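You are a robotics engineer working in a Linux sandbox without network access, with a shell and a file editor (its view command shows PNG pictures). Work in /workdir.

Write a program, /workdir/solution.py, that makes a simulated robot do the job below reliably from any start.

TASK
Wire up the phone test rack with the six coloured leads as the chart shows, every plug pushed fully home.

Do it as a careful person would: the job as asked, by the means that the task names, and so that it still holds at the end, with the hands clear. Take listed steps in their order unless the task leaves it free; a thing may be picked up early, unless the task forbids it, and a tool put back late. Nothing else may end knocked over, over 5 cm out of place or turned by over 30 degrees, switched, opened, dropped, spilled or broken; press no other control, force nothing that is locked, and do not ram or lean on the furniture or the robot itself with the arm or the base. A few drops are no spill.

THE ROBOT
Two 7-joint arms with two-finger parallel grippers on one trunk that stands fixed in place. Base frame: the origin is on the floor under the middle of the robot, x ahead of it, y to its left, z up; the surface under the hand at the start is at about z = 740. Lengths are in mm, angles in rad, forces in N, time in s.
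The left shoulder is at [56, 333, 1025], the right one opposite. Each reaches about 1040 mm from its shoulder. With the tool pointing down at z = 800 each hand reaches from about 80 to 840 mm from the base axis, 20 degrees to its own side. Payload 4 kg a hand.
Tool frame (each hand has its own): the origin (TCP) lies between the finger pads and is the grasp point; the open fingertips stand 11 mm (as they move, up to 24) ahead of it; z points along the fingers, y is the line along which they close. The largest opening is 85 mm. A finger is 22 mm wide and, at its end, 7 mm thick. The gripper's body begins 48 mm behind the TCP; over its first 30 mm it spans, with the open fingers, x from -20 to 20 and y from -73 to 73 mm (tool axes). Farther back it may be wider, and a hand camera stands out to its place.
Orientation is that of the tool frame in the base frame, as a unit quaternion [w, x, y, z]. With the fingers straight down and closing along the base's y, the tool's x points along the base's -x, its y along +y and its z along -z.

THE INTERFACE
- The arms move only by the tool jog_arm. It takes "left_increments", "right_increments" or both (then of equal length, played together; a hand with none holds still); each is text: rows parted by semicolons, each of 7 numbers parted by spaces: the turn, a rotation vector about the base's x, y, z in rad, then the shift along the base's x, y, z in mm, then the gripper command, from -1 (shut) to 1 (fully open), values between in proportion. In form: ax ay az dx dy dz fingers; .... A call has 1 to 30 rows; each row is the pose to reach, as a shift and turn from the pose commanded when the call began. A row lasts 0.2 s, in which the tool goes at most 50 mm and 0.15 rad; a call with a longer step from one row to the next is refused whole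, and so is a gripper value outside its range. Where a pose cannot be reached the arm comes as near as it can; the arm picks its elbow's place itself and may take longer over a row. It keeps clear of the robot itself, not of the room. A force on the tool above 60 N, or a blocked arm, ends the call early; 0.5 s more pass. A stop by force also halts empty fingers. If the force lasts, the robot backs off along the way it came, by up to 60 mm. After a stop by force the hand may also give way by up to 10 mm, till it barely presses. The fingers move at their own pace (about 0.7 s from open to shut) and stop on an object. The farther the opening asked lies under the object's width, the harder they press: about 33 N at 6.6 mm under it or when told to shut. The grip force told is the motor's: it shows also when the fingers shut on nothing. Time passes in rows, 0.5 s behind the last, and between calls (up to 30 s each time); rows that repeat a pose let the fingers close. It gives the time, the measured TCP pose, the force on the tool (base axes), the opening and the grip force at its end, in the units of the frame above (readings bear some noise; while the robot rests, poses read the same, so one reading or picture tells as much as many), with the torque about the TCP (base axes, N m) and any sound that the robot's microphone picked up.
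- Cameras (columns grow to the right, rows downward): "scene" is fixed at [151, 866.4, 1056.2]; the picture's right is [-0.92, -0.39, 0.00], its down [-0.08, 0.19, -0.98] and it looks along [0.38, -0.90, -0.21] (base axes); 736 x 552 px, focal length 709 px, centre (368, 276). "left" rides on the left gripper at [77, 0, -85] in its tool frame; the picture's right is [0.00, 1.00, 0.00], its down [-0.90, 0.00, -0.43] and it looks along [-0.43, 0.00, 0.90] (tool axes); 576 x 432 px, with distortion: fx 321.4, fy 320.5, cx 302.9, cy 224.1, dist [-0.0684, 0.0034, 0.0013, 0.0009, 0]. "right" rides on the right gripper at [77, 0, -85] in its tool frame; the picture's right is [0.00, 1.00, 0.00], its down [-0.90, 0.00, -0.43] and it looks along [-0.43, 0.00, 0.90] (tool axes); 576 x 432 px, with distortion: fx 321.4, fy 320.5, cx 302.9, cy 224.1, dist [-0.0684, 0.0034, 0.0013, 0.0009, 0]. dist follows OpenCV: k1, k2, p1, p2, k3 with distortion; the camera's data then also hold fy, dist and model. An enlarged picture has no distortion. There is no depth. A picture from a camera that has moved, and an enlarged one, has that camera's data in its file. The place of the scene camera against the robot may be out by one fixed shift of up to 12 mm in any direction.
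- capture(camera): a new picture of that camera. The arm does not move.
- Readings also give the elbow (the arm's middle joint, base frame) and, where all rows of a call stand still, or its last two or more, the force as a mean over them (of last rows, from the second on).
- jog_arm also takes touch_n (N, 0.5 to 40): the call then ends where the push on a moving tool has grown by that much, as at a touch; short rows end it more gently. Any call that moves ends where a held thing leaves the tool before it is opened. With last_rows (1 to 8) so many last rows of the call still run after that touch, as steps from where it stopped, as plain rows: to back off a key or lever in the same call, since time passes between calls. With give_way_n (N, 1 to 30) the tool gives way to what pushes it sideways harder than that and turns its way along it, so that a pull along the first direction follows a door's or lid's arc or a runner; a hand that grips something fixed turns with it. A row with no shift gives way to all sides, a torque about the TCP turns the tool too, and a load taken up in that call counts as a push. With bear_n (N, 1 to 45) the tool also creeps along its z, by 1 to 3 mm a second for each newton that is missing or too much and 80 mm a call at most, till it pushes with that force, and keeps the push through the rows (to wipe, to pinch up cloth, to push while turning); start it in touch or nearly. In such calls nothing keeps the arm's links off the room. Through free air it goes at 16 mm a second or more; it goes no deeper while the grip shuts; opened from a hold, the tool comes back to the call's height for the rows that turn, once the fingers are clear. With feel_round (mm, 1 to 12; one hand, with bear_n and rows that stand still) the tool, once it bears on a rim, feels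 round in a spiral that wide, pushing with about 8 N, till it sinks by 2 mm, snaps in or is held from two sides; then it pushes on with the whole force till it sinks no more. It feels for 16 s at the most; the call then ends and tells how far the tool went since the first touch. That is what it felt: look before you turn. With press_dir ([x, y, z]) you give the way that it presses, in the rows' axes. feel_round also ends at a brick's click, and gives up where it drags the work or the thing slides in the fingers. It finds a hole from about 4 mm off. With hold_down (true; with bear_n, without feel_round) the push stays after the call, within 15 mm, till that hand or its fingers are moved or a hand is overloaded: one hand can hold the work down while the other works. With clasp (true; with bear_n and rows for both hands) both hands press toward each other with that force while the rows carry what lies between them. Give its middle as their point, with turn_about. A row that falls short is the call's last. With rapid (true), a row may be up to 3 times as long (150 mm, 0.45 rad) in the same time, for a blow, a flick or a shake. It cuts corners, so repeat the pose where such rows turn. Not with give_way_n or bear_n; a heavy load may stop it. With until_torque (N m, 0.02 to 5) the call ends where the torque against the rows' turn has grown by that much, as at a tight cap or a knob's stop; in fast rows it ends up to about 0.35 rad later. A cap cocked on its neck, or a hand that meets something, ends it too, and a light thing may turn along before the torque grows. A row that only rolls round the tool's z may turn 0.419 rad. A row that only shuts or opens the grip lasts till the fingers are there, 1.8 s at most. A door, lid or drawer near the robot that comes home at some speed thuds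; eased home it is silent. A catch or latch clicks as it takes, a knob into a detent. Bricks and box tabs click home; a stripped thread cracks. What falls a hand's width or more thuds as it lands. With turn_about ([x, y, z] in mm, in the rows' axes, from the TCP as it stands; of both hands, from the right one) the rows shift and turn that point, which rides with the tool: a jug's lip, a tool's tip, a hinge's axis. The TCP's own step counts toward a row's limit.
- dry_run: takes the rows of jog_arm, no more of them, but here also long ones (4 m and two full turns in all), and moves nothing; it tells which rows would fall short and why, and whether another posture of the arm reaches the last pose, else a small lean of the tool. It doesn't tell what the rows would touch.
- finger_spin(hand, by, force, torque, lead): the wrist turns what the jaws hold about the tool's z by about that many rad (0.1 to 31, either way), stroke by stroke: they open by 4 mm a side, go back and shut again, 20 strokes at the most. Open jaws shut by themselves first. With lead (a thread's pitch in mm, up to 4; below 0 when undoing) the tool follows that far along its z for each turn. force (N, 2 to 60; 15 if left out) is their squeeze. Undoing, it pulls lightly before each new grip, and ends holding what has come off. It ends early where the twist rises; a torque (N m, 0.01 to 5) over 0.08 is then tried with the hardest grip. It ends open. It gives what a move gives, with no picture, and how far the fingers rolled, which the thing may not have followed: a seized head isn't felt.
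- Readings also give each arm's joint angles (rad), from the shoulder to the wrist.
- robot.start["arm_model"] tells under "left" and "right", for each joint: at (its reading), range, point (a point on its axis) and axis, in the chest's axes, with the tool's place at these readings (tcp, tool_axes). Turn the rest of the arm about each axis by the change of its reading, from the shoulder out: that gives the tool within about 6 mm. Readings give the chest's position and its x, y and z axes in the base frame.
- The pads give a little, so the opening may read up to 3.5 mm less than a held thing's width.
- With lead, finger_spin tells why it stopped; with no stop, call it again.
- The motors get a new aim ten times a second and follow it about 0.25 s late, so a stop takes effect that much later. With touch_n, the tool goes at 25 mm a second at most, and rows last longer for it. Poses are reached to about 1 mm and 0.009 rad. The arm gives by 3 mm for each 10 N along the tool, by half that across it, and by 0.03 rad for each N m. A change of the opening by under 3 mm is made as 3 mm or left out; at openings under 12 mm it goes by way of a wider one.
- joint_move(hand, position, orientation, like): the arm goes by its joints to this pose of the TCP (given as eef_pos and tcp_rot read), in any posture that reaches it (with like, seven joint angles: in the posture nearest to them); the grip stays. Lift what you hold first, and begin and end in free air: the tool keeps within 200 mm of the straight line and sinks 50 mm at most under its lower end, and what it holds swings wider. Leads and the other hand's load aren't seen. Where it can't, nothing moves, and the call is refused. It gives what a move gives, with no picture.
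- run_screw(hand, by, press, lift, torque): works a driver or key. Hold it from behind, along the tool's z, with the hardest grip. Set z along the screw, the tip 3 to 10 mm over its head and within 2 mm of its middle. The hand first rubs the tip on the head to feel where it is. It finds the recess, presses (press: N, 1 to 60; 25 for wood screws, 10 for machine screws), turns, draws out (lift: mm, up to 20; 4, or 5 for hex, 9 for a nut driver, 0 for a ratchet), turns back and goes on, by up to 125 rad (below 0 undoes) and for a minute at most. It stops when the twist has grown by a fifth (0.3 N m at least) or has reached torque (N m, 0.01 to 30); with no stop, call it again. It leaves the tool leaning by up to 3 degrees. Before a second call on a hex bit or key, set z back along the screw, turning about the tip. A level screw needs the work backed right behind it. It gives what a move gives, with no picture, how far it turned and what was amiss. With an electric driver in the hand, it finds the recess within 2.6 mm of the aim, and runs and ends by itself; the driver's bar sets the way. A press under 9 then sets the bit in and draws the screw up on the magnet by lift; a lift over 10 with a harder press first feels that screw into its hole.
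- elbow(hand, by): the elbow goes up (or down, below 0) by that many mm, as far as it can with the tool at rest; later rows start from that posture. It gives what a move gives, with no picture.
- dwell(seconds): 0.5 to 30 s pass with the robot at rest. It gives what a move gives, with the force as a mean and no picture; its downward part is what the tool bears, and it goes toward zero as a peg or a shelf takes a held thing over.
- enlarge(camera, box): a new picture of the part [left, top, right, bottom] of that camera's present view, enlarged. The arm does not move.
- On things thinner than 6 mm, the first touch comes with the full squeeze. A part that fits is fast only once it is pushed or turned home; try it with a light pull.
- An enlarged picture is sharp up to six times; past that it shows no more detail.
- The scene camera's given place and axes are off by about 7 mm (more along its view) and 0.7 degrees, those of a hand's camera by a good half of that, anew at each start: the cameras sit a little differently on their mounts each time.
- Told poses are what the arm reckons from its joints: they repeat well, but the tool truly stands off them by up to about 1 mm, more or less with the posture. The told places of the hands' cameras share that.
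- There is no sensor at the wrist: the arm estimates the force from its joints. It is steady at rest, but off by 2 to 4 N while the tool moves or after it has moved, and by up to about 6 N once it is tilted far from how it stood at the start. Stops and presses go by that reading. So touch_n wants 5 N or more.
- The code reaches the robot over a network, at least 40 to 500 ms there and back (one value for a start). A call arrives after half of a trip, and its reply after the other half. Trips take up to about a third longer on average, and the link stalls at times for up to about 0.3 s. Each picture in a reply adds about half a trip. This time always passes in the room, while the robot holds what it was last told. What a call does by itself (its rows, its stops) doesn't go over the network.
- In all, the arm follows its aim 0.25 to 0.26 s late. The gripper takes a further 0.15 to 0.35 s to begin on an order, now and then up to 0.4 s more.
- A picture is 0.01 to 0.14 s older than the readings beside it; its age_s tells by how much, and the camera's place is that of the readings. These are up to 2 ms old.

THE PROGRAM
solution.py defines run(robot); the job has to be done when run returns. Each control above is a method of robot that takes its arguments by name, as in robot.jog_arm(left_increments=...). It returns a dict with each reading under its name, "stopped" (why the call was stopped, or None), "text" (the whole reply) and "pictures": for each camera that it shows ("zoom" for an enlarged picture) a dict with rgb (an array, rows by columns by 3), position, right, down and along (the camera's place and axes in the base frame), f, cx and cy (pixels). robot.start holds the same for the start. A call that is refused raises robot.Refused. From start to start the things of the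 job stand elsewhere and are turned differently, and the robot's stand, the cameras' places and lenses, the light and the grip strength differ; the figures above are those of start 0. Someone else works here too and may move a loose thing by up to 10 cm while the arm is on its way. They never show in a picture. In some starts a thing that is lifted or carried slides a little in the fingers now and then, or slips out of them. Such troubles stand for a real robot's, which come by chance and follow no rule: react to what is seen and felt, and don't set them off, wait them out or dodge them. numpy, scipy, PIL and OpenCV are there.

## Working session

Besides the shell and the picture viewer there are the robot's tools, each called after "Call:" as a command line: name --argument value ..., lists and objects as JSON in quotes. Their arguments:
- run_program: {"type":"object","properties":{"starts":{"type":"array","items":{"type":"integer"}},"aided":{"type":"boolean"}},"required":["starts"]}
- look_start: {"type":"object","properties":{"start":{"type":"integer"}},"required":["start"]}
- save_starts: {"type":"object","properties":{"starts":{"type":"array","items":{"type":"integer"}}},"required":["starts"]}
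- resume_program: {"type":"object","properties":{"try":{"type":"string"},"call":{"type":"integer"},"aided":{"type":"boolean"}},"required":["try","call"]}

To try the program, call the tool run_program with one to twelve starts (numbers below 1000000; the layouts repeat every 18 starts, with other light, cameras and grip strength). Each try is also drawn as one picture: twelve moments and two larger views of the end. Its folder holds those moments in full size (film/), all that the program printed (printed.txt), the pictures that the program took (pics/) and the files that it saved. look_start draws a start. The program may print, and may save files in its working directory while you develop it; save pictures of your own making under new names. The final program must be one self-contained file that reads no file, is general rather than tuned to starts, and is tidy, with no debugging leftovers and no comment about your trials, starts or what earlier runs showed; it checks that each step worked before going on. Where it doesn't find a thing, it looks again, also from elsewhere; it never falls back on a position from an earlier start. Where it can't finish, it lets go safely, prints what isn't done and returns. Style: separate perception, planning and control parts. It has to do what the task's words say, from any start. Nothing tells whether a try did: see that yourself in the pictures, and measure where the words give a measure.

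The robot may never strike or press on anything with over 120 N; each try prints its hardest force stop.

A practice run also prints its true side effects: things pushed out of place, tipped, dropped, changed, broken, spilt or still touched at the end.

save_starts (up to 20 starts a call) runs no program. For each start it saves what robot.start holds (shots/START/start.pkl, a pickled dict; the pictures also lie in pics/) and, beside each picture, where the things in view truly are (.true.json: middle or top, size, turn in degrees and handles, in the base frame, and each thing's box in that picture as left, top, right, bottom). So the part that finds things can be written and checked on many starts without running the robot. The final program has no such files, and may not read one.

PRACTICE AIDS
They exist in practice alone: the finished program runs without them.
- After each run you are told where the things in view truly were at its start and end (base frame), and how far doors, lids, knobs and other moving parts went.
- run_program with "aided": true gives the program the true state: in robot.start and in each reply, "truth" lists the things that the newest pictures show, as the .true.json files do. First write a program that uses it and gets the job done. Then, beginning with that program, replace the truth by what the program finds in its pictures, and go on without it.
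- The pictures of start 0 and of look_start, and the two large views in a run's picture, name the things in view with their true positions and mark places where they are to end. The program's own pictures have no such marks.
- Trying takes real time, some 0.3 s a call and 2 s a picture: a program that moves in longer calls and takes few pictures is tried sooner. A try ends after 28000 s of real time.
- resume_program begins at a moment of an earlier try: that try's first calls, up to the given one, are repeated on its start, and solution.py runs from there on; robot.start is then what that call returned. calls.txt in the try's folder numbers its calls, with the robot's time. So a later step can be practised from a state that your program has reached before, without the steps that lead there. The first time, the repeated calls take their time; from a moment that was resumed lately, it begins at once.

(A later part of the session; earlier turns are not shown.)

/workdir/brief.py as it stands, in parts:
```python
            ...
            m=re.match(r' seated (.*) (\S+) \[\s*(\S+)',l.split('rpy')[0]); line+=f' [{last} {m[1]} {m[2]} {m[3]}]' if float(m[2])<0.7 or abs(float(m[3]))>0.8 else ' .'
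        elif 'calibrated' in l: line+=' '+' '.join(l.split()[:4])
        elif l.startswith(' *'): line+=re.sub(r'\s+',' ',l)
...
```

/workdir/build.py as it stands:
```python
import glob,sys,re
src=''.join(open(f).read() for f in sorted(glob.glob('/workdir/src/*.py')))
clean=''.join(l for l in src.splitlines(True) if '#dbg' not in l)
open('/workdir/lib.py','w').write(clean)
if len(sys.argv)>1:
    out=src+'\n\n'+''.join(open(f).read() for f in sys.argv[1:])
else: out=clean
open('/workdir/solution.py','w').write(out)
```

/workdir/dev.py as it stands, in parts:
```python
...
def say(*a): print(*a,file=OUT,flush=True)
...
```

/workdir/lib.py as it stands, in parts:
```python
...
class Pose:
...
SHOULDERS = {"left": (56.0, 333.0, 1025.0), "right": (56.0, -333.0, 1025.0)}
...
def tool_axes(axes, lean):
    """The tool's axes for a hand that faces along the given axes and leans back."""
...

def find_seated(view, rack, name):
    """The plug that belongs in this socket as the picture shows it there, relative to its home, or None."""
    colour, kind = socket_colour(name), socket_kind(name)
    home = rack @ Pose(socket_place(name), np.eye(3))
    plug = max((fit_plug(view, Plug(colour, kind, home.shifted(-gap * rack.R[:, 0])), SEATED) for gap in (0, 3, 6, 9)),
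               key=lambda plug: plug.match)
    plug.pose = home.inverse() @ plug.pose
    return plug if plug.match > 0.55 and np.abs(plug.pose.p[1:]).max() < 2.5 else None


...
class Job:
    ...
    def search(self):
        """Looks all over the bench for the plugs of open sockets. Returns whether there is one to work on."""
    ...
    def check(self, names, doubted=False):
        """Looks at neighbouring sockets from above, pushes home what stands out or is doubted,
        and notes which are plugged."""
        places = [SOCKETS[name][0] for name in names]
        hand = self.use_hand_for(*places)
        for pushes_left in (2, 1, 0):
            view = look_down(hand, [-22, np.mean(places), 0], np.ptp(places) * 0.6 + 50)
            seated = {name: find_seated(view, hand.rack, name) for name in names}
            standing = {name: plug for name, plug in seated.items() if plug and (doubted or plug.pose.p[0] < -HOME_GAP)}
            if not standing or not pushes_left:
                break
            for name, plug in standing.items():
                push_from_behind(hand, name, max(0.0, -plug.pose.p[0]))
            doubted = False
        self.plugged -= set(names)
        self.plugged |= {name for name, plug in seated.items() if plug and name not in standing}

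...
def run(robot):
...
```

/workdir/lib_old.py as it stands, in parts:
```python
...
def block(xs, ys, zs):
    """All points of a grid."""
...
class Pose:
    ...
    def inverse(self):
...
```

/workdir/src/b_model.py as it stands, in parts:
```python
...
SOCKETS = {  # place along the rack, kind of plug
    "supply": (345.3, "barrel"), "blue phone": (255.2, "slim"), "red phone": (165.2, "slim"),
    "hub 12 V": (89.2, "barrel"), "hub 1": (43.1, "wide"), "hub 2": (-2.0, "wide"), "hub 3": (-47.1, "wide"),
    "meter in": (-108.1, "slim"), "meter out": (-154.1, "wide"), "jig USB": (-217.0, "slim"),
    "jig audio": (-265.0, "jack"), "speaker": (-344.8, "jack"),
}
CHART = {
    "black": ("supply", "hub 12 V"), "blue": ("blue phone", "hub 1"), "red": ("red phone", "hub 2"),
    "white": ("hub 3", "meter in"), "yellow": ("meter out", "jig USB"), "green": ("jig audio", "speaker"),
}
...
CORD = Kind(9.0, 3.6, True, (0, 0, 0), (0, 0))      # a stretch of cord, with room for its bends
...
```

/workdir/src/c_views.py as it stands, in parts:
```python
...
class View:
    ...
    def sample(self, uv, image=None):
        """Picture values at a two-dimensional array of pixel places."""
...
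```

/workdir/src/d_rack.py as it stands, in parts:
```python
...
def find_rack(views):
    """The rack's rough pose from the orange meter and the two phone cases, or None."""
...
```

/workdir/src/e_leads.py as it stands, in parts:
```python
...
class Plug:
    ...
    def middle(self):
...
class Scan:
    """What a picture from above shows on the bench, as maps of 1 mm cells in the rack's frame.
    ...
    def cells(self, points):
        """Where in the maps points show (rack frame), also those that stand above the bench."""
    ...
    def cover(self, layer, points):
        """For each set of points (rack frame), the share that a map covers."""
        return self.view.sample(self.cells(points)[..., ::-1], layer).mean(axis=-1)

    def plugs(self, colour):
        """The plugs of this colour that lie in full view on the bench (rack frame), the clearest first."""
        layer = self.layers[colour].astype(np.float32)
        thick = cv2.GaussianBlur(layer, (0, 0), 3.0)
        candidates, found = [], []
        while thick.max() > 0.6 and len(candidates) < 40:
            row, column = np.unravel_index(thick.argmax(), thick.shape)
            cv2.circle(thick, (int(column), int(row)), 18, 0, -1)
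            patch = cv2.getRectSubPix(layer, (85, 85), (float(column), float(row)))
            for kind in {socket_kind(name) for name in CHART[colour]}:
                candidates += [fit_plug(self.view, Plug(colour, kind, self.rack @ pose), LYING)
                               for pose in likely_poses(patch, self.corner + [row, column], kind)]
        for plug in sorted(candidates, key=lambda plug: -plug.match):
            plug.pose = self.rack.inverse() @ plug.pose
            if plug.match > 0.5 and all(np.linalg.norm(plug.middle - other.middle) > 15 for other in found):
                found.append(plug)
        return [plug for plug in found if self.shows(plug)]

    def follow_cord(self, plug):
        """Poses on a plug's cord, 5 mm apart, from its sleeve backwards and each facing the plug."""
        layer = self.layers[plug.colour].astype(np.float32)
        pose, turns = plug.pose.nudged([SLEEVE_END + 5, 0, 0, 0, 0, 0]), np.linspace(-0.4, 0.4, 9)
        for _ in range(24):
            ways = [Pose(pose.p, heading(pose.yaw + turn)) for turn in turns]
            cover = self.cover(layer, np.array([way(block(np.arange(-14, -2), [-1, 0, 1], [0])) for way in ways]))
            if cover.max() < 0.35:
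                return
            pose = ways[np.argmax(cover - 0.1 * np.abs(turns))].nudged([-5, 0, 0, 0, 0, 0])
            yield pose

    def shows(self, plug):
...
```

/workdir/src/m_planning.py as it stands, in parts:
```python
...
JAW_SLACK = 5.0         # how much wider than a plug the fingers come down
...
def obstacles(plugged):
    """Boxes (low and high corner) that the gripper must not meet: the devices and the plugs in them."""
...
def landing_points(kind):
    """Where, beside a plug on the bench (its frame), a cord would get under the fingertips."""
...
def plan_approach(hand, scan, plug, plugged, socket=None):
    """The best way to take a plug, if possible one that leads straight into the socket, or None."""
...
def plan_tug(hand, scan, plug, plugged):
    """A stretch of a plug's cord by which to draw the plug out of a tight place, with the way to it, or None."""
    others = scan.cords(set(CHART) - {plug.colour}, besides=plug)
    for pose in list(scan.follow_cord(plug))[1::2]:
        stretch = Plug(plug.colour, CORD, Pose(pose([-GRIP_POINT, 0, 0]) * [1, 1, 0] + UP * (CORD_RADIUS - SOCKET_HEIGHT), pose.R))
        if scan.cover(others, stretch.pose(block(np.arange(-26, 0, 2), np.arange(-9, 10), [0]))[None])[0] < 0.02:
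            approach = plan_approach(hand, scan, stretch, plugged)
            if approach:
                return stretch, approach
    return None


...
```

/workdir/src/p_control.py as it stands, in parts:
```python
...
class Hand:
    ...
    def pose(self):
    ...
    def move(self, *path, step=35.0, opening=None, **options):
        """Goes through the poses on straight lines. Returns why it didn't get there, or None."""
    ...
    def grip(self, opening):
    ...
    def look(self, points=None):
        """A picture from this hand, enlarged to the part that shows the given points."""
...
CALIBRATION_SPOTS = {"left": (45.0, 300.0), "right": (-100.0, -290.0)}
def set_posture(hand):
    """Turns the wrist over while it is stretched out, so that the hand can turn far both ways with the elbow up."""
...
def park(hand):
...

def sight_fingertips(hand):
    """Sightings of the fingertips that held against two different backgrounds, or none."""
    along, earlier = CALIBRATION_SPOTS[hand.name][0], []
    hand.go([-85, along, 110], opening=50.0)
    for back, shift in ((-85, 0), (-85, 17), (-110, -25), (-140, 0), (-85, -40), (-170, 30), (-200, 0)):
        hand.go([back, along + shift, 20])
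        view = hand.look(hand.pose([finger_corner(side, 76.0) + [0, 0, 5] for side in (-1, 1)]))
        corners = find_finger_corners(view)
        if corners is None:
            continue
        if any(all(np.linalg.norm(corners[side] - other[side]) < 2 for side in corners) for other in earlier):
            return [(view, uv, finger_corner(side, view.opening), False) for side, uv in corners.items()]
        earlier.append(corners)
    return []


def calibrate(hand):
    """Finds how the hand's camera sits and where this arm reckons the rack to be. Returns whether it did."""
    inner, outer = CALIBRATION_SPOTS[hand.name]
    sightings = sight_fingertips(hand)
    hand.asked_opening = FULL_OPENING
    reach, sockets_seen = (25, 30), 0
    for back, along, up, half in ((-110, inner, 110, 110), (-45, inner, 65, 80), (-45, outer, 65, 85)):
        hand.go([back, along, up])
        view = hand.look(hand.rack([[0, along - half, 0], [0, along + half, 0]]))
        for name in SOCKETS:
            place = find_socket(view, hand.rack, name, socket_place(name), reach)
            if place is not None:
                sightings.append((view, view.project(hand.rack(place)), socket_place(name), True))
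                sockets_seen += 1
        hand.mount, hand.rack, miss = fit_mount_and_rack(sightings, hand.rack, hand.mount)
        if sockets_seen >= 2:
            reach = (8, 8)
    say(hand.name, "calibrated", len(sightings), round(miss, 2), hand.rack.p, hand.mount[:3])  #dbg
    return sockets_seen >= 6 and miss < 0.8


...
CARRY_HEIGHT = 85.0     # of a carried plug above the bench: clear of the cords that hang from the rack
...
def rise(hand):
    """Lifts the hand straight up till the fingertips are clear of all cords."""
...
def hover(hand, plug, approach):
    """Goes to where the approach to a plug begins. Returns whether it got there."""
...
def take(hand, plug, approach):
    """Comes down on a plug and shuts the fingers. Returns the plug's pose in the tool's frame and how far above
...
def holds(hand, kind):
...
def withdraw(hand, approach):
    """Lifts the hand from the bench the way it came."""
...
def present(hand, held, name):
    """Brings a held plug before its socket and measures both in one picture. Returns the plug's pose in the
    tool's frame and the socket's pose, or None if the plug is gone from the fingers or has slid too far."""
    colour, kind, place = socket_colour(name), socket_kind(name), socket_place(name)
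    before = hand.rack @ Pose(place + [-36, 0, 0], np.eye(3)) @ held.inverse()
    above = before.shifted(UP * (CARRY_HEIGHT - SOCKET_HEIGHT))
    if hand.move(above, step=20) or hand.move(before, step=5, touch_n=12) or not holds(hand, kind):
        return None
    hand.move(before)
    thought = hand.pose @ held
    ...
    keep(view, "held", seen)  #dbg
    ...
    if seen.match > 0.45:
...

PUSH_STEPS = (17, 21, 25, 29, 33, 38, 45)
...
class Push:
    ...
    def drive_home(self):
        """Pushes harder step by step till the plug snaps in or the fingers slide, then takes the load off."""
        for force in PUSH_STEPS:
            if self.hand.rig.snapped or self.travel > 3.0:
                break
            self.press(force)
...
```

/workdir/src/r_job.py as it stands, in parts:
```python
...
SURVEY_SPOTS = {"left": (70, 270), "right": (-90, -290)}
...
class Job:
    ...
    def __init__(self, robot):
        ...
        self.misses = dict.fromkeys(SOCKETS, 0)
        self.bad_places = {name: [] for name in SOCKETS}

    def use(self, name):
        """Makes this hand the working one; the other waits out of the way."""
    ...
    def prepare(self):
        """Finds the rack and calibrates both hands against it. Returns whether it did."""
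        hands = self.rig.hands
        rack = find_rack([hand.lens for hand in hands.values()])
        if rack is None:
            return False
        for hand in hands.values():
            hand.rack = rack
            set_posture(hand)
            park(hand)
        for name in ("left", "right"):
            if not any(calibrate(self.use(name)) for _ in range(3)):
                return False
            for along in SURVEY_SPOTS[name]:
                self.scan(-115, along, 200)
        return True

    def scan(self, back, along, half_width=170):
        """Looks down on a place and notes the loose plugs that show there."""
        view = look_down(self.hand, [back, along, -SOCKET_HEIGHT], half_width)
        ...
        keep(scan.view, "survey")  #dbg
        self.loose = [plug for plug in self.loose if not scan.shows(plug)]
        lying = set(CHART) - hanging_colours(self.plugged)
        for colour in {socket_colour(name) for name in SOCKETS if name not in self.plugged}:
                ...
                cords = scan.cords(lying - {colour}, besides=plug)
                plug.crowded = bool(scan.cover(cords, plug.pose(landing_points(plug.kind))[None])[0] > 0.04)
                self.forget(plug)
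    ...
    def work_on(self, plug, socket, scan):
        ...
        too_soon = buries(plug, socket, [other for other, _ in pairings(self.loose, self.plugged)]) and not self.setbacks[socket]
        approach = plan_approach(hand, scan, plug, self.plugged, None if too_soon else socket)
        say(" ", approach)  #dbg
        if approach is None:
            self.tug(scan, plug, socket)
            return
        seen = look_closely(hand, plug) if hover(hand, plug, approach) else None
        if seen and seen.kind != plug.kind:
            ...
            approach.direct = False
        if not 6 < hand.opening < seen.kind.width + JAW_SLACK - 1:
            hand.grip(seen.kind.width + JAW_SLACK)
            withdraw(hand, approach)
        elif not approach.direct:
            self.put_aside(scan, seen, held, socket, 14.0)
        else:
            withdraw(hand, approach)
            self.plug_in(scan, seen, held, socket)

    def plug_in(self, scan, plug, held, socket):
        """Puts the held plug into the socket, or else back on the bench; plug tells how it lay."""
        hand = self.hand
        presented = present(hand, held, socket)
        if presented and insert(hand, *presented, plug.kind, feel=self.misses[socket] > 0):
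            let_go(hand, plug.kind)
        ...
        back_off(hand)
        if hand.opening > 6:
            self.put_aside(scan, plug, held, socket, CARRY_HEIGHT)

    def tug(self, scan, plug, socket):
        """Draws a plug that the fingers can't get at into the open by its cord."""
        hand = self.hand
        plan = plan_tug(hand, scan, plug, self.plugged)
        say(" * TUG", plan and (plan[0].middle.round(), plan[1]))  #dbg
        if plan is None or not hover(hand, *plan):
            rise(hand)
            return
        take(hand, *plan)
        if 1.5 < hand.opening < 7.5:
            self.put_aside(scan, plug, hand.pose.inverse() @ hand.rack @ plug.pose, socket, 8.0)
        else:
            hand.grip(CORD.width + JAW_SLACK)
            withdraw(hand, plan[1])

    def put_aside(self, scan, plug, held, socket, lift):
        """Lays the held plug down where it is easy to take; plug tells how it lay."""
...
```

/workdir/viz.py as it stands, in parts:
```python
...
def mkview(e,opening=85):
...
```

```bash
cd /workdir && python - <<'E'
def sub(f,a,b):
    s=open(f).read(); assert s.count(a)==1,(f,a,s.count(a)); open(f,'w').write(s.replace(a,b))
P='src/p_control.py'; J='src/r_job.py'; M='src/m_planning.py'; L='src/e_leads.py'
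sub(P,'''        """Pushes harder step by step till the plug snaps in or the fingers slide, then takes the load off."""
        for force in PUSH_STEPS:
            if self.hand.rig.snapped or self.travel > 3.0:
''','''        """Pushes harder step by step till the plug has snapped in and bottomed, or the fingers slide,
        then takes the load off."""
        for force in PUSH_STEPS:
            if self.travel > 3.0 or self.hand.rig.snapped and (self.travel > 0.2 or force > 25):
''')
sub(P,'''def sight_fingertips(hand):
    """Sightings of the fingertips that held against two different backgrounds, or none."""
    along, earlier = CALIBRATION_SPOTS[hand.name][0], []
''','''def locate_rack(hands):
    """The rack's rough pose from the first pictures, else from further ones, or None."""
    views = [hand.lens for hand in hands]
    for side, lean in ((200, 0.3), (260, 0.6), (160, 0.0)):
        rack = find_rack(views)
        if rack is not None:
            return rack
        for hand in reversed(hands):
            hand.move(Pose(np.array([470, np.copysign(side, SHOULDERS[hand.name][1]), 1060]), tool_axes(np.eye(3), lean)))
            views.append(hand.look())
    return find_rack(views)


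def sight_fingertips(hand, along):
    """Sightings of the fingertips that held against two different backgrounds, or none."""
    earlier = []
''')
sub(P,'''def calibrate(hand):
    """Finds how the hand's camera sits and where this arm reckons the rack to be. Returns whether it did."""
    inner, outer = CALIBRATION_SPOTS[hand.name]
    sightings = sight_fingertips(hand)
''','''def calibrate(hand, aside):
    """Finds how the hand's camera sits and where this arm reckons the rack to be. Returns whether it did.
    aside shifts the places that it looks from."""
    inner, outer = np.add(CALIBRATION_SPOTS[hand.name], aside)
    sightings = sight_fingertips(hand, inner)
    if not sightings:
        return False
''')
sub(P,'''    return sockets_seen >= 6 and miss < 0.8''','''    return sockets_seen >= 5 and miss < 1.0''')
sub(P,'''    if hand.move(above, step=20) or hand.move(before, step=5, touch_n=12) or not holds(hand, kind):''',
'''    if hand.move(above, step=20) or hand.move(before, step=5, touch_n=12) or not holds(hand, kind):''')
sub(J,'''        hands = self.rig.hands
        rack = find_rack([hand.lens for hand in hands.values()])
        if rack is None:
            return False
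        for hand in hands.values():
            hand.rack = rack
            set_posture(hand)
            park(hand)
        for name in ("left", "right"):
            if not any(calibrate(self.use(name)) for _ in range(3)):
                return False
            for along in SURVEY_SPOTS[name]:
                self.scan(-115, along, 200)
        return True
''','''        hands = list(self.rig.hands.values())
        rack = locate_rack(hands)
        if rack is None:
            return False
        for hand in hands:
            hand.rack = rack
            set_posture(hand)
            park(hand)
        return any(self.survey(aside) for aside in (0, 22, -22, 40))

    def survey(self, aside):
        """Calibrates each hand and looks over its half of the bench. Returns whether they agree on the rack."""
        for name, spots in SURVEY_SPOTS.items():
            if not calibrate(self.use(name), aside):
                return False
            for along in spots:
                self.scan(-115, along, 200)
        left, right = self.rig.hands.values()
        return np.linalg.norm(left.rack.p - right.rack.p) < 4.0
''')
sub(J,'''        """Looks down on a place and notes the loose plugs that show there."""''','''        """Looks down on a place and notes the loose plugs that show there. A plug that is missed at the edge of
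        the picture is kept in mind until a look from right above."""''')
sub(J,'''        self.loose = [plug for plug in self.loose if not scan.shows(plug)]
''','''        for plug in filter(scan.shows, self.loose):
            plug.match = 0.0
        self.loose = [plug for plug in self.loose if plug.match or np.linalg.norm(plug.middle[:2] - (back, along)) > 75]
''')
sub(J,'''        approach = plan_approach(hand, scan, plug, self.plugged, None if too_soon else socket)
        say(" ", approach)  #dbg
        if approach is None:
            self.tug(scan, plug, socket)
            return
''','''        approach = plan_approach(hand, scan, plug, self.plugged, None if too_soon else socket)
        say(" ", approach)  #dbg
        hemmed_in = is_hemmed_in(plug, self.loose) != (self.fumbles[socket] % 3 == 2)
        if (approach is None or hemmed_in) and self.tug(scan, plug, socket) or approach is None:
            return
''')
sub(J,'''        if not 6 < hand.opening < seen.kind.width + JAW_SLACK - 1:
            hand.grip(seen.kind.width + JAW_SLACK)
            withdraw(hand, approach)
        elif not approach.direct:
            self.put_aside(scan, seen, held, socket, 14.0)
        else:
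            withdraw(hand, approach)
            self.plug_in(scan, seen, held, socket)
''','''        if not 6 < hand.opening < seen.kind.width + JAW_SLACK - 1:
            self.fumbles[socket] += 1
            hand.grip(seen.kind.width + JAW_SLACK)
            withdraw(hand, approach)
        elif not approach.direct:
            self.put_aside(scan, seen, held, socket, 14.0)
        else:
            withdraw(hand, approach)
            if holds(hand, seen.kind):
                self.plug_in(scan, seen, held, socket)
''')
E
echo ok
```

```text
ok
```

```bash
cd /workdir && cat > ed.py <<'E'
def sub(f,a,b):
    s=open(f).read(); assert s.count(a)==1,(f,a,s.count(a)); open(f,'w').write(s.replace(a,b))
P='src/p_control.py'; J='src/r_job.py'; M='src/m_planning.py'; L='src/e_leads.py'; R='src/d_rack.py'; B='src/b_model.py'; V='src/c_views.py'
E
python - <<'E'
from ed import *
sub(J,'''        hemmed_in = is_hemmed_in(plug, self.loose) != (self.fumbles[socket] % 3 == 2)
        if (approach is None or hemmed_in) and self.tug(scan, plug, socket) or approach is None:
            return
''','''        tug = plan_tug(hand, scan, plug, self.plugged) if approach is None or socket in self.hemmed_in else None
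        self.hemmed_in.discard(socket)
        if tug:
            self.draw_out(scan, plug, socket, *tug)
        elif approach:
            self.pick_up(scan, plug, socket, approach)

    def pick_up(self, scan, plug, socket, approach):
        """Takes a plug by its body and, if the grasp will do, goes on to the socket."""
        hand = self.hand
''')
sub(J,'''            self.fumbles[socket] += 1
''','''            if landed > 4:
                self.hemmed_in.add(socket)
''')
sub(J,'''            if holds(hand, seen.kind):
                self.plug_in(scan, seen, held, socket)
''','''            self.plug_in(scan, seen, held, socket)
''')
sub(J,'''        presented = present(hand, held, socket)
''','''        presented = holds(hand, plug.kind) and present(hand, held, socket)
''')
sub(J,'''        if hand.opening > 6:
            self.put_aside(scan, plug, held, socket, CARRY_HEIGHT)

    def tug(self, scan, plug, socket):
        """Draws a plug that the fingers can't get at into the open by its cord."""
        hand = self.hand
        plan = plan_tug(hand, scan, plug, self.plugged)
        say(" * TUG", plan and (plan[0].middle.round(), plan[1]))  #dbg
        if plan is None or not hover(hand, *plan):
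            rise(hand)
            return
        take(hand, *plan)
        if 1.5 < hand.opening < 7.5:
            self.put_aside(scan, plug, hand.pose.inverse() @ hand.rack @ plug.pose, socket, 8.0)
        else:
            hand.grip(CORD.width + JAW_SLACK)
            withdraw(hand, plan[1])
''','''        if hand.opening > 1:
            self.put_aside(scan, plug, held, socket, CARRY_HEIGHT)

    def draw_out(self, scan, plug, socket, stretch, approach):
        """Draws a plug that the fingers can't get at into the open by a stretch of its cord."""
        hand = self.hand
        say(" * TUG", stretch.middle.round(), approach.lean, approach.turned, approach.offset)  #dbg
        if not hover(hand, stretch, approach):
            rise(hand)
            return
        take(hand, stretch, approach)
        if 1 < hand.opening < 7.5:
            self.bad_places[socket].append(plug.middle)
            self.put_aside(scan, plug, hand.pose.inverse() @ hand.rack @ plug.pose, socket, 8.0)
        else:
            hand.grip(CORD.width + JAW_SLACK)
            withdraw(hand, approach)
''')
sub(J,'''        self.bad_places = {name: [] for name in SOCKETS}
''','''        self.bad_places = {name: [] for name in SOCKETS}
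        self.hemmed_in = set()      # sockets whose plug had something in the fingers' way
''')
sub(M,'''        if scan.cover(others, stretch.pose(block(np.arange(-26, 0, 2), np.arange(-9, 10), [0]))[None])[0] < 0.02:
''','''        under, beside = (stretch.pose(block(np.arange(-26, 0, 2), across, [0])) for across in (range(-9, 10), (-9, -6, 6, 9)))
        if scan.cover(others, under) < 0.02 and scan.cover(scan.layers[plug.colour], beside) < 0.1:
''')
sub(L,'''        return self.view.sample(self.cells(points)[..., ::-1], layer).mean(axis=-1)
''','''        cells = self.cells(points)[..., ::-1]
        return self.view.sample(cells.reshape(-1, *cells.shape[-2:]), np.float32(layer)).mean(axis=-1).reshape(cells.shape[:-2])
''')
sub(J,'''plug.pose(landing_points(plug.kind))[None])[0] > 0.04)''','''plug.pose(landing_points(plug.kind))) > 0.04)''')
sub(L,'''        for plug in sorted(candidates, key=lambda plug: -plug.match):
            plug.pose = self.rack.inverse() @ plug.pose
            if plug.match > 0.5 and all(np.linalg.norm(plug.middle - other.middle) > 15 for other in found):
''','''        for plug in candidates:
            plug.pose = self.rack.inverse() @ plug.pose
            plug.match *= 1.0 if next(self.follow_cord(plug), None) else 0.7
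        for plug in sorted(candidates, key=lambda plug: -plug.match):
            if plug.match > 0.5 and all(np.linalg.norm(plug.middle - other.middle) > 15 for other in found):
''')
sub(L,'''        layer = self.layers[colour].astype(np.float32)
        thick''','''        layer = np.float32(self.layers[colour])
        thick''')
sub(L,'''        layer = self.layers[plug.colour].astype(np.float32)
        pose, turns''','''        layer = self.layers[plug.colour]
        pose, turns''')
E
python build.py dev.py; cat > t15.py <<'E'
import pickle,sys,glob,importlib
from viz import *
import lib_old
# compare old and new detections on logged surveys
for d in sys.argv[1:]:
    log=pickle.load(open(f'runs/{d}/log.pkl','rb'))
    for i,e in enumerate(log):
        if e['kind']!='survey' or i>25: continue
        v=mkview(e); rack=Pose(*e['rack']); s=Scan(v,rack,obstacles([])); o=lib_old.Scan(v,rack,obstacles([]))
        for c in CHART:
            a=[(round(p.match,2),*p.middle[:2].round(),round(np.degrees(p.pose.yaw))) for p in s.plugs(c)]
            b=[(round(p.match,2),*p.middle[:2].round(),round(np.degrees(p.pose.yaw))) for p in o.plugs(c)]
            if a!=b: print(d,i,c,np.array(b).tolist(),'->',np.array(a).tolist())
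E
time python t15.py 020_start124 019_start118 020_start122 020_start120
```

```text
019_start118 25 blue [[0.92, -153.0, 158.0, 10.0], [0.88, -143.0, 107.0, 10.0]] -> [[0.92, -153.0, 158.0, 10.0], [0.62, -143.0, 107.0, 10.0]]
real	2m48.898s
user	2m16.610s
sys	0m0.855s
```

```bash
cd /workdir && cat > odd.py <<'E'
# only the unusual picks of runs
import sys,re,subprocess,glob,os
ds=[os.path.basename(d) for a in sys.argv[1:] for d in sorted(glob.glob(f'runs/{a}*'))]
for l in subprocess.run(['python','brief.py',*ds],capture_output=True,text=True).stdout.splitlines():
    if l.startswith('=='): print(l); continue
    if 'calibrated' in l:
        if l.count('calibrated')!=2 or max(float(x) for x in re.findall(r'calibrated \d+ (\S+)',l))>0.6: print(l)
        continue
    odd='SNAP' not in l or re.search(r'!|FEEL|ASIDE|TUG|NOAPP|SNAP@(33|38|45)',l) or l.count('SNAP')>1
    h=re.search(r' h(\S+)',l)
    if h and float(h[1])<0.5 and 'hub 12' not in l: odd=True
    marks=[m for m in re.findall(r'\[\d+ [a-zA-Z0-9 ]+? (\d\.\d+) (\S+)\]',l) if float(m[0])<0.6 or float(m[1])<-1.2]
    if odd or marks: print(l.replace(' .',''))
E
python odd.py 019
```

```text
== 019_start114Traceback (most recent call last):
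  File "/workdir/odd.py", line 11, in <module>
    if h and float(h[1])<0.5 and 'hub 12' not in l: odd=True
             ~~~~~^^^^^^
ValueError: could not convert string to float: 'ub'
```

Call:
run_program --starts '[127,130,131,121,124,117]'

```text
start 127: the program ran to its end; ended at 557 s after 369 calls; force stops 0; side effects: none; picture: runs/021_start127/film.png
truly, at the start (base frame, mm): black lead middle [363.0, 264.0, 742.0]; black barrel plug middle [467.0, 230.0, 745.0], turned -122.0 degrees; black barrel plug middle [440.0, 186.0, 745.0], turned -122.0 degrees; blue lead middle [451.0, 138.0, 742.0]; blue slim plug middle [556.0, 114.0, 744.0], turned -117.0 degrees; blue wide plug middle [533.0, 67.0, 744.0], turned -117.0 degrees; red lead middle [452.0, -3.0, 742.0]; red slim plug middle [560.0, 2.0, 744.0], turned -101.0 degrees; red wide plug middle [551.0, -49.0, 744.0], turned -101.0 degrees; white lead middle [459.0, -127.0, 742.0]; white wide plug middle [568.0, -124.0, 744.0], turned -102.0 degrees; white slim plug middle [556.0, -175.0, 744.0], turned -102.0 degrees; yellow lead middle [399.0, -276.0, 742.0]; yellow wide plug middle [500.0, -238.0, 744.0], turned -83.0 degrees; yellow slim plug middle [505.0, -289.0, 744.0], turned -83.0 degrees; green lead middle [468.0, -327.0, 742.0]
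truly, at the end (base frame, mm): black lead middle [532.0, 153.0, 768.0]; black barrel plug middle [612.0, 282.0, 785.0], turned -90.0 degrees; black barrel plug middle [612.0, 26.0, 785.0], turned -90.0 degrees; blue lead middle [523.0, 87.0, 763.0]; blue slim plug middle [611.0, 192.0, 785.0], turned -90.0 degrees; blue wide plug middle [612.0, -20.0, 785.0], turned -90.0 degrees; red lead middle [515.0, 19.0, 763.0]; red slim plug middle [611.0, 102.0, 785.0], turned -90.0 degrees; red wide plug middle [612.0, -64.0, 785.0], turned -90.0 degrees; white lead middle [509.0, -142.0, 764.0]; white wide plug middle [612.0, -110.0, 785.0], turned -90.0 degrees; white slim plug middle [611.0, -171.0, 785.0], turned -90.0 degrees; yellow lead middle [509.0, -250.0, 764.0]; yellow wide plug middle [612.0, -217.0, 785.0], turned -90.0 degrees; yellow slim plug middle [611.0, -280.0, 785.0], turned -90.0 degrees; green lead middle [513.0, -389.0, 764.0]
All twelve plugs are home.

start 130: the program ran to its end; ended at 575 s after 370 calls; force stops 0; side effects: none; picture: runs/021_start130/film.png
truly, at the start (base frame, mm): black lead middle [418.0, 217.0, 742.0]; black barrel plug middle [522.0, 249.0, 745.0], turned -86.0 degrees; black barrel plug middle [526.0, 197.0, 745.0], turned -86.0 degrees; blue lead middle [372.0, 154.0, 742.0]; blue slim plug middle [480.0, 161.0, 744.0], turned -101.0 degrees; blue wide plug middle [471.0, 109.0, 744.0], turned -101.0 degrees; red lead middle [401.0, -73.0, 742.0]; red slim plug middle [488.0, -15.0, 744.0], turned -65.0 degrees; red wide plug middle [510.0, -55.0, 744.0], turned -69.0 degrees; white lead middle [438.0, -168.0, 742.0]; white wide plug middle [538.0, -129.0, 744.0], turned -80.0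 degrees; white slim plug middle [547.0, -179.0, 744.0], turned -84.0 degrees; yellow lead middle [439.0, -289.0, 742.0]; yellow wide plug middle [541.0, -251.0, 744.0], turned -83.0 degrees; yellow slim plug middle [546.0, -303.0, 744.0], turned -83.0 degrees; green lead middle [375.0, -429.0, 742.0]
truly, at the end (base frame, mm): black lead middle [483.0, 144.0, 769.0]; black barrel plug middle [562.0, 282.0, 785.0], turned -89.0 degrees; black barrel plug middle [562.0, 26.0, 785.0], turned -90.0 degrees; blue lead middle [477.0, 100.0, 765.0]; blue slim plug middle [561.0, 192.0, 785.0], turned -90.0 degrees; blue wide plug middle [562.0, -20.0, 785.0], turned -90.0 degrees; red lead middle [467.0, 10.0, 764.0]; red slim plug middle [561.0, 102.0, 785.0], turned -90.0 degrees; red wide plug middle [562.0, -65.0, 785.0], turned -90.0 degrees; white lead middle [459.0, -139.0, 764.0]; white wide plug middle [562.0, -110.0, 785.0], turned -90.0 degrees; white slim plug middle [561.0, -171.0, 785.0], turned -90.0 degrees; yellow lead middle [459.0, -247.0, 764.0]; yellow wide plug middle [562.0, -217.0, 785.0], turned -90.0 degrees; yellow slim plug middle [561.0, -280.0, 785.0], turned -90.0 degrees; green lead middle [459.0, -369.0, 764.0]
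All twelve plugs are home.

start 131: the program ran to its end; ended at 623 s after 391 calls; force stops 0; side effects: none; picture: runs/021_start131/film.png
truly, at the start (base frame, mm): black lead middle [416.0, 88.0, 742.0]; black barrel plug middle [495.0, 163.0, 745.0], turned -60.0 degrees; black barrel plug middle [521.0, 118.0, 745.0], turned -60.0 degrees; blue lead middle [472.0, -21.0, 744.0]; blue slim plug middle [552.0, 50.0, 744.0], turned -64.0 degrees; blue wide plug middle [578.0, 5.0, 745.0], turned -62.0 degrees; red lead middle [482.0, -26.0, 743.0]; red slim plug middle [586.0, -54.0, 744.0], turned -119.0 degrees; red wide plug middle [562.0, -100.0, 744.0], turned -118.0 degrees; white lead middle [446.0, -158.0, 742.0]; white wide plug middle [554.0, -149.0, 744.0], turned -99.0 degrees; white slim plug middle [545.0, -200.0, 744.0], turned -99.0 degrees; yellow lead middle [471.0, -237.0, 742.0]; yellow wide plug middle [579.0, -253.0, 744.0], turned -112.0 degrees; yellow slim plug middle [558.0, -301.0, 744.0], turned -112.0 degrees; green lead middle [383.0, -398.0, 742.0]
truly, at the end (base frame, mm): black lead middle [532.0, 105.0, 768.0]; black barrel plug middle [612.0, 232.0, 784.0], turned -89.0 degrees; black barrel plug middle [612.0, -24.0, 785.0], turned -90.0 degrees; blue lead middle [524.0, 31.0, 763.0]; blue slim plug middle [611.0, 142.0, 785.0], turned -90.0 degrees; blue wide plug middle [612.0, -69.0, 785.0], turned -90.0 degrees; red lead middle [535.0, -43.0, 770.0]; red slim plug middle [611.0, 52.0, 785.0], turned -90.0 degrees; red wide plug middle [612.0, -115.0, 785.0], turned -90.0 degrees; white lead middle [509.0, -192.0, 764.0]; white wide plug middle [612.0, -160.0, 785.0], turned -90.0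 degrees; white slim plug middle [611.0, -221.0, 785.0], turned -90.0 degrees; yellow lead middle [509.0, -299.0, 764.0]; yellow wide plug middle [612.0, -267.0, 785.0], turned -90.0 degrees; yellow slim plug middle [611.0, -330.0, 785.0], turned -90.0 degrees; green lead middle [509.0, -419.0, 764.0]
All twelve plugs are home.

start 121: the program ran to its end; ended at 568 s after 365 calls; force stops 0; side effects: none; picture: runs/021_start121/film.png
truly, at the start (base frame, mm): black lead middle [380.0, 95.0, 743.0]; black barrel plug middle [490.0, 118.0, 745.0], turned -92.0 degrees; black barrel plug middle [483.0, 65.0, 745.0], turned -91.0 degrees; blue lead middle [449.0, 51.0, 742.0]; blue slim plug middle [556.0, 66.0, 744.0], turned -96.0 degrees; blue wide plug middle [552.0, 14.0, 744.0], turned -96.0 degrees; red lead middle [422.0, -56.0, 742.0]; red slim plug middle [530.0, -56.0, 744.0], turned -104.0 degrees; red wide plug middle [519.0, -107.0, 744.0], turned -104.0 degrees; white lead middle [442.0, -185.0, 742.0]; white wide plug middle [551.0, -180.0, 744.0], turned -101.0 degrees; white slim plug middle [540.0, -231.0, 744.0], turned -101.0 degrees; yellow lead middle [427.0, -363.0, 743.0]; yellow wide plug middle [513.0, -293.0, 744.0], turned -61.0 degrees; yellow slim plug middle [530.0, -341.0, 744.0], turned -65.0 degrees; green lead middle [409.0, -424.0, 743.0]
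truly, at the end (base frame, mm): black lead middle [532.0, 104.0, 768.0]; black barrel plug middle [612.0, 232.0, 785.0], turned -90.0 degrees; black barrel plug middle [612.0, -24.0, 785.0], turned -90.0 degrees; blue lead middle [523.0, 37.0, 763.0]; blue slim plug middle [611.0, 142.0, 785.0], turned -90.0 degrees; blue wide plug middle [612.0, -70.0, 785.0], turned -90.0 degrees; red lead middle [515.0, -31.0, 763.0]; red slim plug middle [611.0, 52.0, 785.0], turned -90.0 degrees; red wide plug middle [612.0, -115.0, 785.0], turned -90.0 degrees; white lead middle [509.0, -191.0, 765.0]; white wide plug middle [612.0, -160.0, 785.0], turned -90.0 degrees; white slim plug middle [611.0, -221.0, 785.0], turned -90.0 degrees; yellow lead middle [513.0, -322.0, 766.0]; yellow wide plug middle [612.0, -267.0, 785.0], turned -90.0 degrees; yellow slim plug middle [611.0, -330.0, 785.0], turned -90.0 degrees; green lead middle [510.0, -407.0, 765.0]
All twelve plugs are home.

start 124: the program ran to its end; ended at 594 s after 400 calls; force stops 0; side effects: none; picture: runs/021_start124/film.png
truly, at the start (base frame, mm): black lead middle [259.0, 223.0, 742.0]; black barrel plug middle [359.0, 266.0, 745.0], turned -81.0 degrees; black barrel plug middle [367.0, 215.0, 745.0], turned -81.0 degrees; blue lead middle [372.0, 291.0, 743.0]; blue slim plug middle [479.0, 289.0, 744.0], turned -108.0 degrees; blue wide plug middle [464.0, 239.0, 744.0], turned -108.0 degrees; red lead middle [352.0, 91.0, 742.0]; red slim plug middle [452.0, 134.0, 744.0], turned -79.0 degrees; red wide plug middle [460.0, 85.0, 744.0], turned -83.0 degrees; white lead middle [319.0, 49.0, 743.0]; white wide plug middle [426.0, 21.0, 744.0], turned -117.0 degrees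; white slim plug middle [398.0, -23.0, 744.0], turned -119.0 degrees; yellow lead middle [303.0, -128.0, 742.0]; yellow wide plug middle [411.0, -113.0, 744.0], turned -96.0 degrees; yellow slim plug middle [404.0, -165.0, 744.0], turned -96.0 degrees; green lead middle [337.0, -291.0, 742.0]
truly, at the end (base frame, mm): black lead middle [432.0, 253.0, 767.0]; black barrel plug middle [512.0, 382.0, 785.0], turned -91.0 degrees; black barrel plug middle [512.0, 126.0, 785.0], turned -90.0 degrees; blue lead middle [422.0, 184.0, 765.0]; blue slim plug middle [510.0, 292.0, 784.0], turned -89.0 degrees; blue wide plug middle [512.0, 80.0, 785.0], turned -90.0 degrees; red lead middle [416.0, 119.0, 763.0]; red slim plug middle [511.0, 202.0, 785.0], turned -90.0 degrees; red wide plug middle [512.0, 35.0, 785.0], turned -90.0 degrees; white lead middle [409.0, -42.0, 764.0]; white wide plug middle [512.0, -10.0, 785.0], turned -90.0 degrees; white slim plug middle [511.0, -71.0, 785.0], turned -90.0 degrees; yellow lead middle [409.0, -150.0, 764.0]; yellow wide plug middle [512.0, -117.0, 785.0], turned -90.0 degrees; yellow slim plug middle [511.0, -180.0, 785.0], turned -90.0 degrees; green lead middle [409.0, -269.0, 764.0]
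All twelve plugs are home.

start 117: the program ran to its end; ended at 520 s after 358 calls; force stops 0; side effects: none; picture: runs/021_start117/film.png
truly, at the start (base frame, mm): black lead middle [331.0, 181.0, 739.0]; black barrel plug middle [437.0, 219.0, 745.0], turned -74.0 degrees; black barrel plug middle [433.0, 179.0, 745.0], turned -77.0 degrees; blue lead middle [439.0, 90.0, 742.0]; blue slim plug middle [550.0, 103.0, 744.0], turned -92.0 degrees; blue wide plug middle [537.0, 53.0, 744.0], turned -99.0 degrees; red lead middle [464.0, -12.0, 743.0]; red slim plug middle [569.0, 15.0, 744.0], turned -82.0 degrees; red wide plug middle [568.0, -28.0, 744.0], turned -87.0 degrees; white lead middle [454.0, -66.0, 743.0]; white wide plug middle [561.0, -80.0, 744.0], turned -108.0 degrees; white slim plug middle [543.0, -129.0, 744.0], turned -111.0 degrees; yellow lead middle [380.0, -271.0, 742.0]; yellow wide plug middle [468.0, -207.0, 744.0], turned -68.0 degrees; yellow slim plug middle [486.0, -256.0, 744.0], turned -68.0 degrees; green lead middle [466.0, -351.0, 742.0]
truly, at the end (base frame, mm): black lead middle [532.0, 152.0, 768.0]; black barrel plug middle [612.0, 282.0, 785.0], turned -91.0 degrees; black barrel plug middle [612.0, 26.0, 785.0], turned -90.0 degrees; blue lead middle [523.0, 87.0, 763.0]; blue slim plug middle [611.0, 192.0, 785.0], turned -90.0 degrees; blue wide plug middle [612.0, -20.0, 785.0], turned -90.0 degrees; red lead middle [517.0, 8.0, 764.0]; red slim plug middle [611.0, 102.0, 785.0], turned -90.0 degrees; red wide plug middle [612.0, -65.0, 785.0], turned -89.0 degrees; white lead middle [519.0, -106.0, 766.0]; white wide plug middle [612.0, -110.0, 785.0], turned -90.0 degrees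; white slim plug middle [611.0, -171.0, 785.0], turned -90.0 degrees; yellow lead middle [509.0, -250.0, 764.0]; yellow wide plug middle [612.0, -217.0, 785.0], turned -90.0 degrees; yellow slim plug middle [611.0, -280.0, 785.0], turned -90.0 degrees; green lead middle [509.0, -369.0, 764.0]
All twelve plugs are home.
```

```bash
cd /workdir && sed -i "s/r' h(\\\\S+)'/r' h(\\\\d\\\\S+)'/" odd.py && python odd.py 021; cat > gaps.py <<'E'
import glob,re,sys,numpy as np
np.set_printoptions(suppress=True,precision=2,linewidth=200)
rows=[]
for f in sorted(g for a in sys.argv[1:] for g in glob.glob(f'runs/{a}*/dbg.txt')):
    cur=None; snaps={}; seats={}; first=None
    for l in open(f):
        m=re.match(r'^(black|blue|red|white|yellow|green) (.*?) [01]\.\d+ (True|False)',l)
        if m: cur=m[2]; first=None
        if l.startswith(' held'):
            v=[float(x) for x in re.findall(r'-?\d+\.\d*',l.split('socket')[0])]
            if max(abs(v[1]),abs(v[3]))>1.5 or max(map(abs,v[4:7]))>4: print('slide',f[5:17],cur,v)
        if l.startswith('  push'):
            w=l.split()
            if w[2]=='True' and first is None: first=(float(w[1]),float(w[3]))
            if w[1]=='3' and first: snaps[cur]=(*first,F,float(w[3]))
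            F=float(w[1])
        m=re.match(r' seated (.*) (\S+) \[\s*(\S+)',l.split('rpy')[0])
        if m and float(m[2])>0.55: seats[m[1]]=float(m[3])
    for k in snaps:
        if k in seats: rows.append((f[14:17],k,*snaps[k],seats[k]))
print([r for r in rows if r[-1]<-0.7 or r[3]<-0.6])
print(np.percentile([r[-1] for r in rows],[0,5,50,95,100]))
E
python gaps.py 021
```

```text
== 021_start117
== 021_start121
black hub 12 V 0.89 [-135.4 154.2 -39.6] [ -0.1 0.3 -74.3] 503.1 l | off[16, 0] n39:0.92 t10.8/0.48 h0.29 e2.4 SNAP@25(0.6) [44 hub 12 V 0.56 0.5]
== 021_start124
green jig audio 1.0 [ -74.2 -272.6 -40.6] [ 0.1 -0.2 20.1] 117.3 r | n8:1.0 t8.7/0.25 h0.85 e0.9 SNAP@33(1.2) s10
black supply 0.88 [-142.7 189.7 -39.5] [-0.2 -0.3 -7.3] 456.4 l | lean0.22 off[0, 16] n37:0.92 t0.0/10.27 s38
black supply 0.94 [-143. 190.8 -39.5] [-0.1 -0.5 -4.6] 475.7 l | lean0.22 off[-12, -12] * TUG [-179. 194. -43.] 0.0 False [0. 0. 0.] t6.1/0.07 ASIDE [-136. 233.8 -39.5] rpy [0. 0. 0.] s39 s40
== 021_start127
green jig audio 1.0 [ -31.2 -248.5 -40.6] [ 0. -0.2 9. ] 120.4 r | n8:0.99 t8.6/-0.02 h0.8 e6.0 SNAP@33(3.9) s10
black supply 1.0 [-131.7 305.4 -39.6] [-0. -0.2 67.2] 499.6 l | n41:0.95 t10.8/0.31 h0.75 e4.0 SNAP@21(1.0) [46 hub 12 V 0.55 0.6]
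== 021_start130
== 021_start131
green speaker 1.0 [-129.8 -331.2 -40.6] [ 0. -0.2 -10.1] 101.9 r | n5:1.0 t8.7/-0.41 h0.77 e3.8 SNAP@33(3.2) s7
blue hub 1 0.94 [-25.1 139.3 -40.5] [0.1 0.2 0.9] 460.4 l |NOAPPROACH * TUG [-62. 138. -43.] 0.0 False [ 0. -8. 0.] t5.7/-0.02 ASIDE [-59. 111.1 -40.4] rpy [ 0. 0. -0.] s33
blue blue phone 1.0 [-60.1 168.2 -40.8] [-0.1 -0.1 21.3] 562.7 l | off[-4, 8] n40:0.98 t12.5/0.13 h0.95 e1.6 SNAP@25(0.5) [45 hub 12 V 0.59 0.8]
slide 021_start117 hub 2 [0.97, 1.0, 0.1, -0.9, -0.5, 5.0, -0.2, 16.0]
[('121', 'hub 12 V', 21.0, -0.8, 25.0, 0.6, 0.5), ('124', 'meter out', 17.0, -1.0, 21.0, 0.2, -0.4), ('124', 'meter in', 17.0, -1.1, 25.0, 0.0, -0.4), ('124', 'hub 2', 21.0, -0.7, 25.0, 0.6, -0.2), ('127', 'meter in', 12.0, -0.9, 17.0, 0.6, 0.2), ('127', 'blue phone', 17.0, -1.2, 21.0, 0.2, 0.3), ('130', 'jig USB', 17.0, -1.0, 25.0, -0.1, 0.1), ('130', 'hub 2', 12.0, -1.0, 25.0, 0.0, 0.2)]
[-0.7  -0.45  0.2   0.95  1.3 ]
```

```bash
cd /workdir && python - <<'E'
from ed import *
sub(L,'''def find_seated(view, rack, name):
    """The plug that belongs in this socket as the picture shows it there, relative to its home, or None."""''','''def find_seated(view, rack, name, expected):
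    """The plug that belongs in this socket as the picture shows it there, relative to its home, or None.
    Less of its outline will do where it is expected."""''')
sub(L,'''    return plug if plug.match > 0.55 and''','''    return plug if plug.match > (0.35 if expected else 0.5) and''')
sub(J,'''find_seated(view, hand.rack, name) for''','''find_seated(view, hand.rack, name, doubted or name in self.plugged) for''')
E
python build.py dev.py; python pick.py 021_start127:46 021_start121:44 021_start131:45 020_start123:46,47,50 020_start121:78,112
```

```text
(no output)
```

View /workdir/v/a.png

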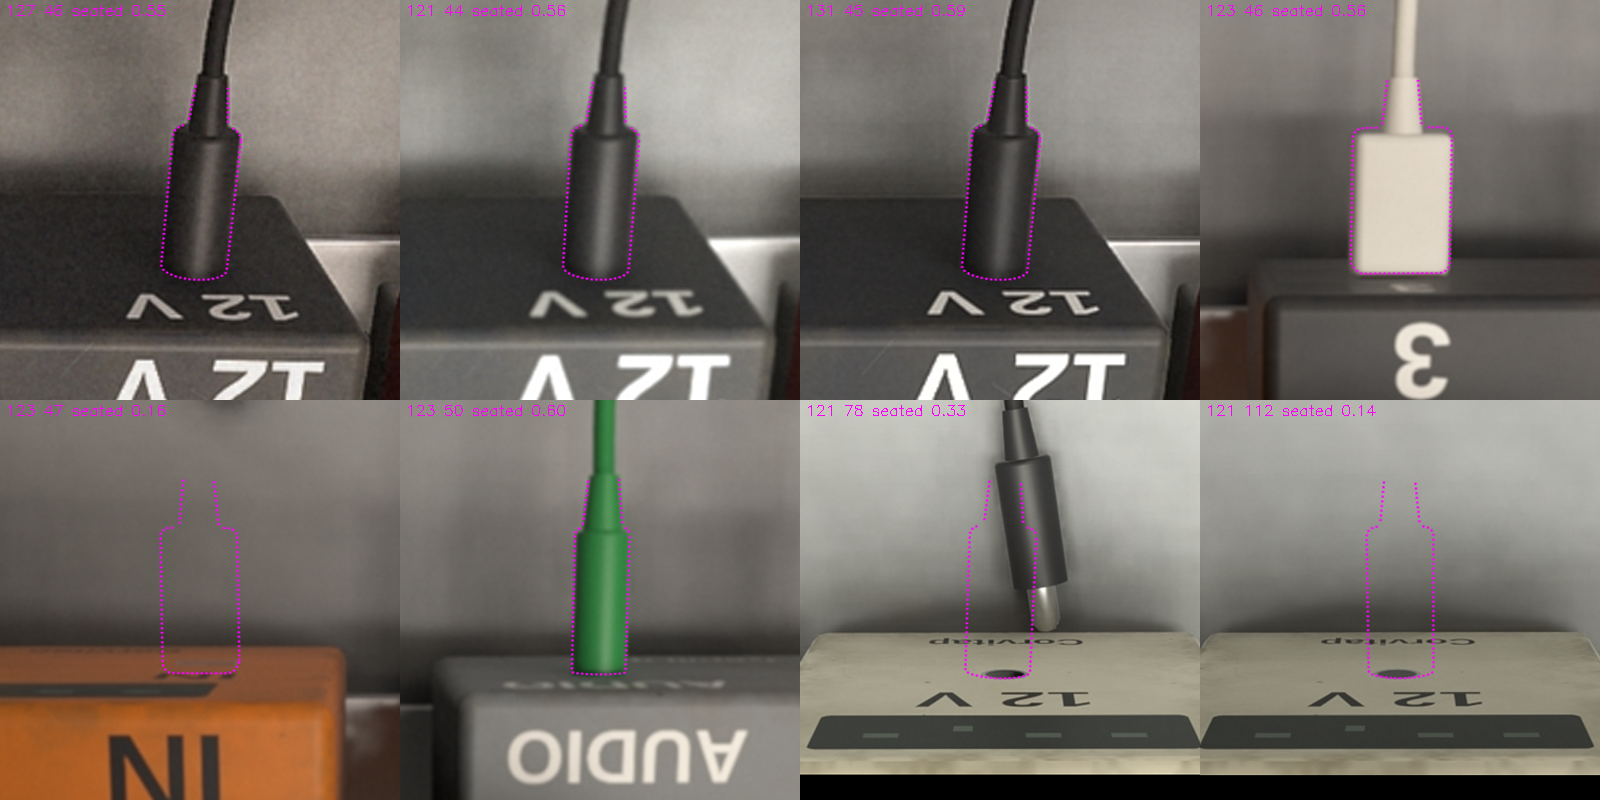

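```bash
cd /workdir && python - <<'E'
from ed import *
sub(L,'''(0.35 if expected else 0.5)''','''(0.35 if expected else 0.45)''')
sub(J,'''name, doubted or name in self.plugged) for''','''name, name in self.plugged) for''')
E
python build.py dev.py
```

```text
(no output)
```

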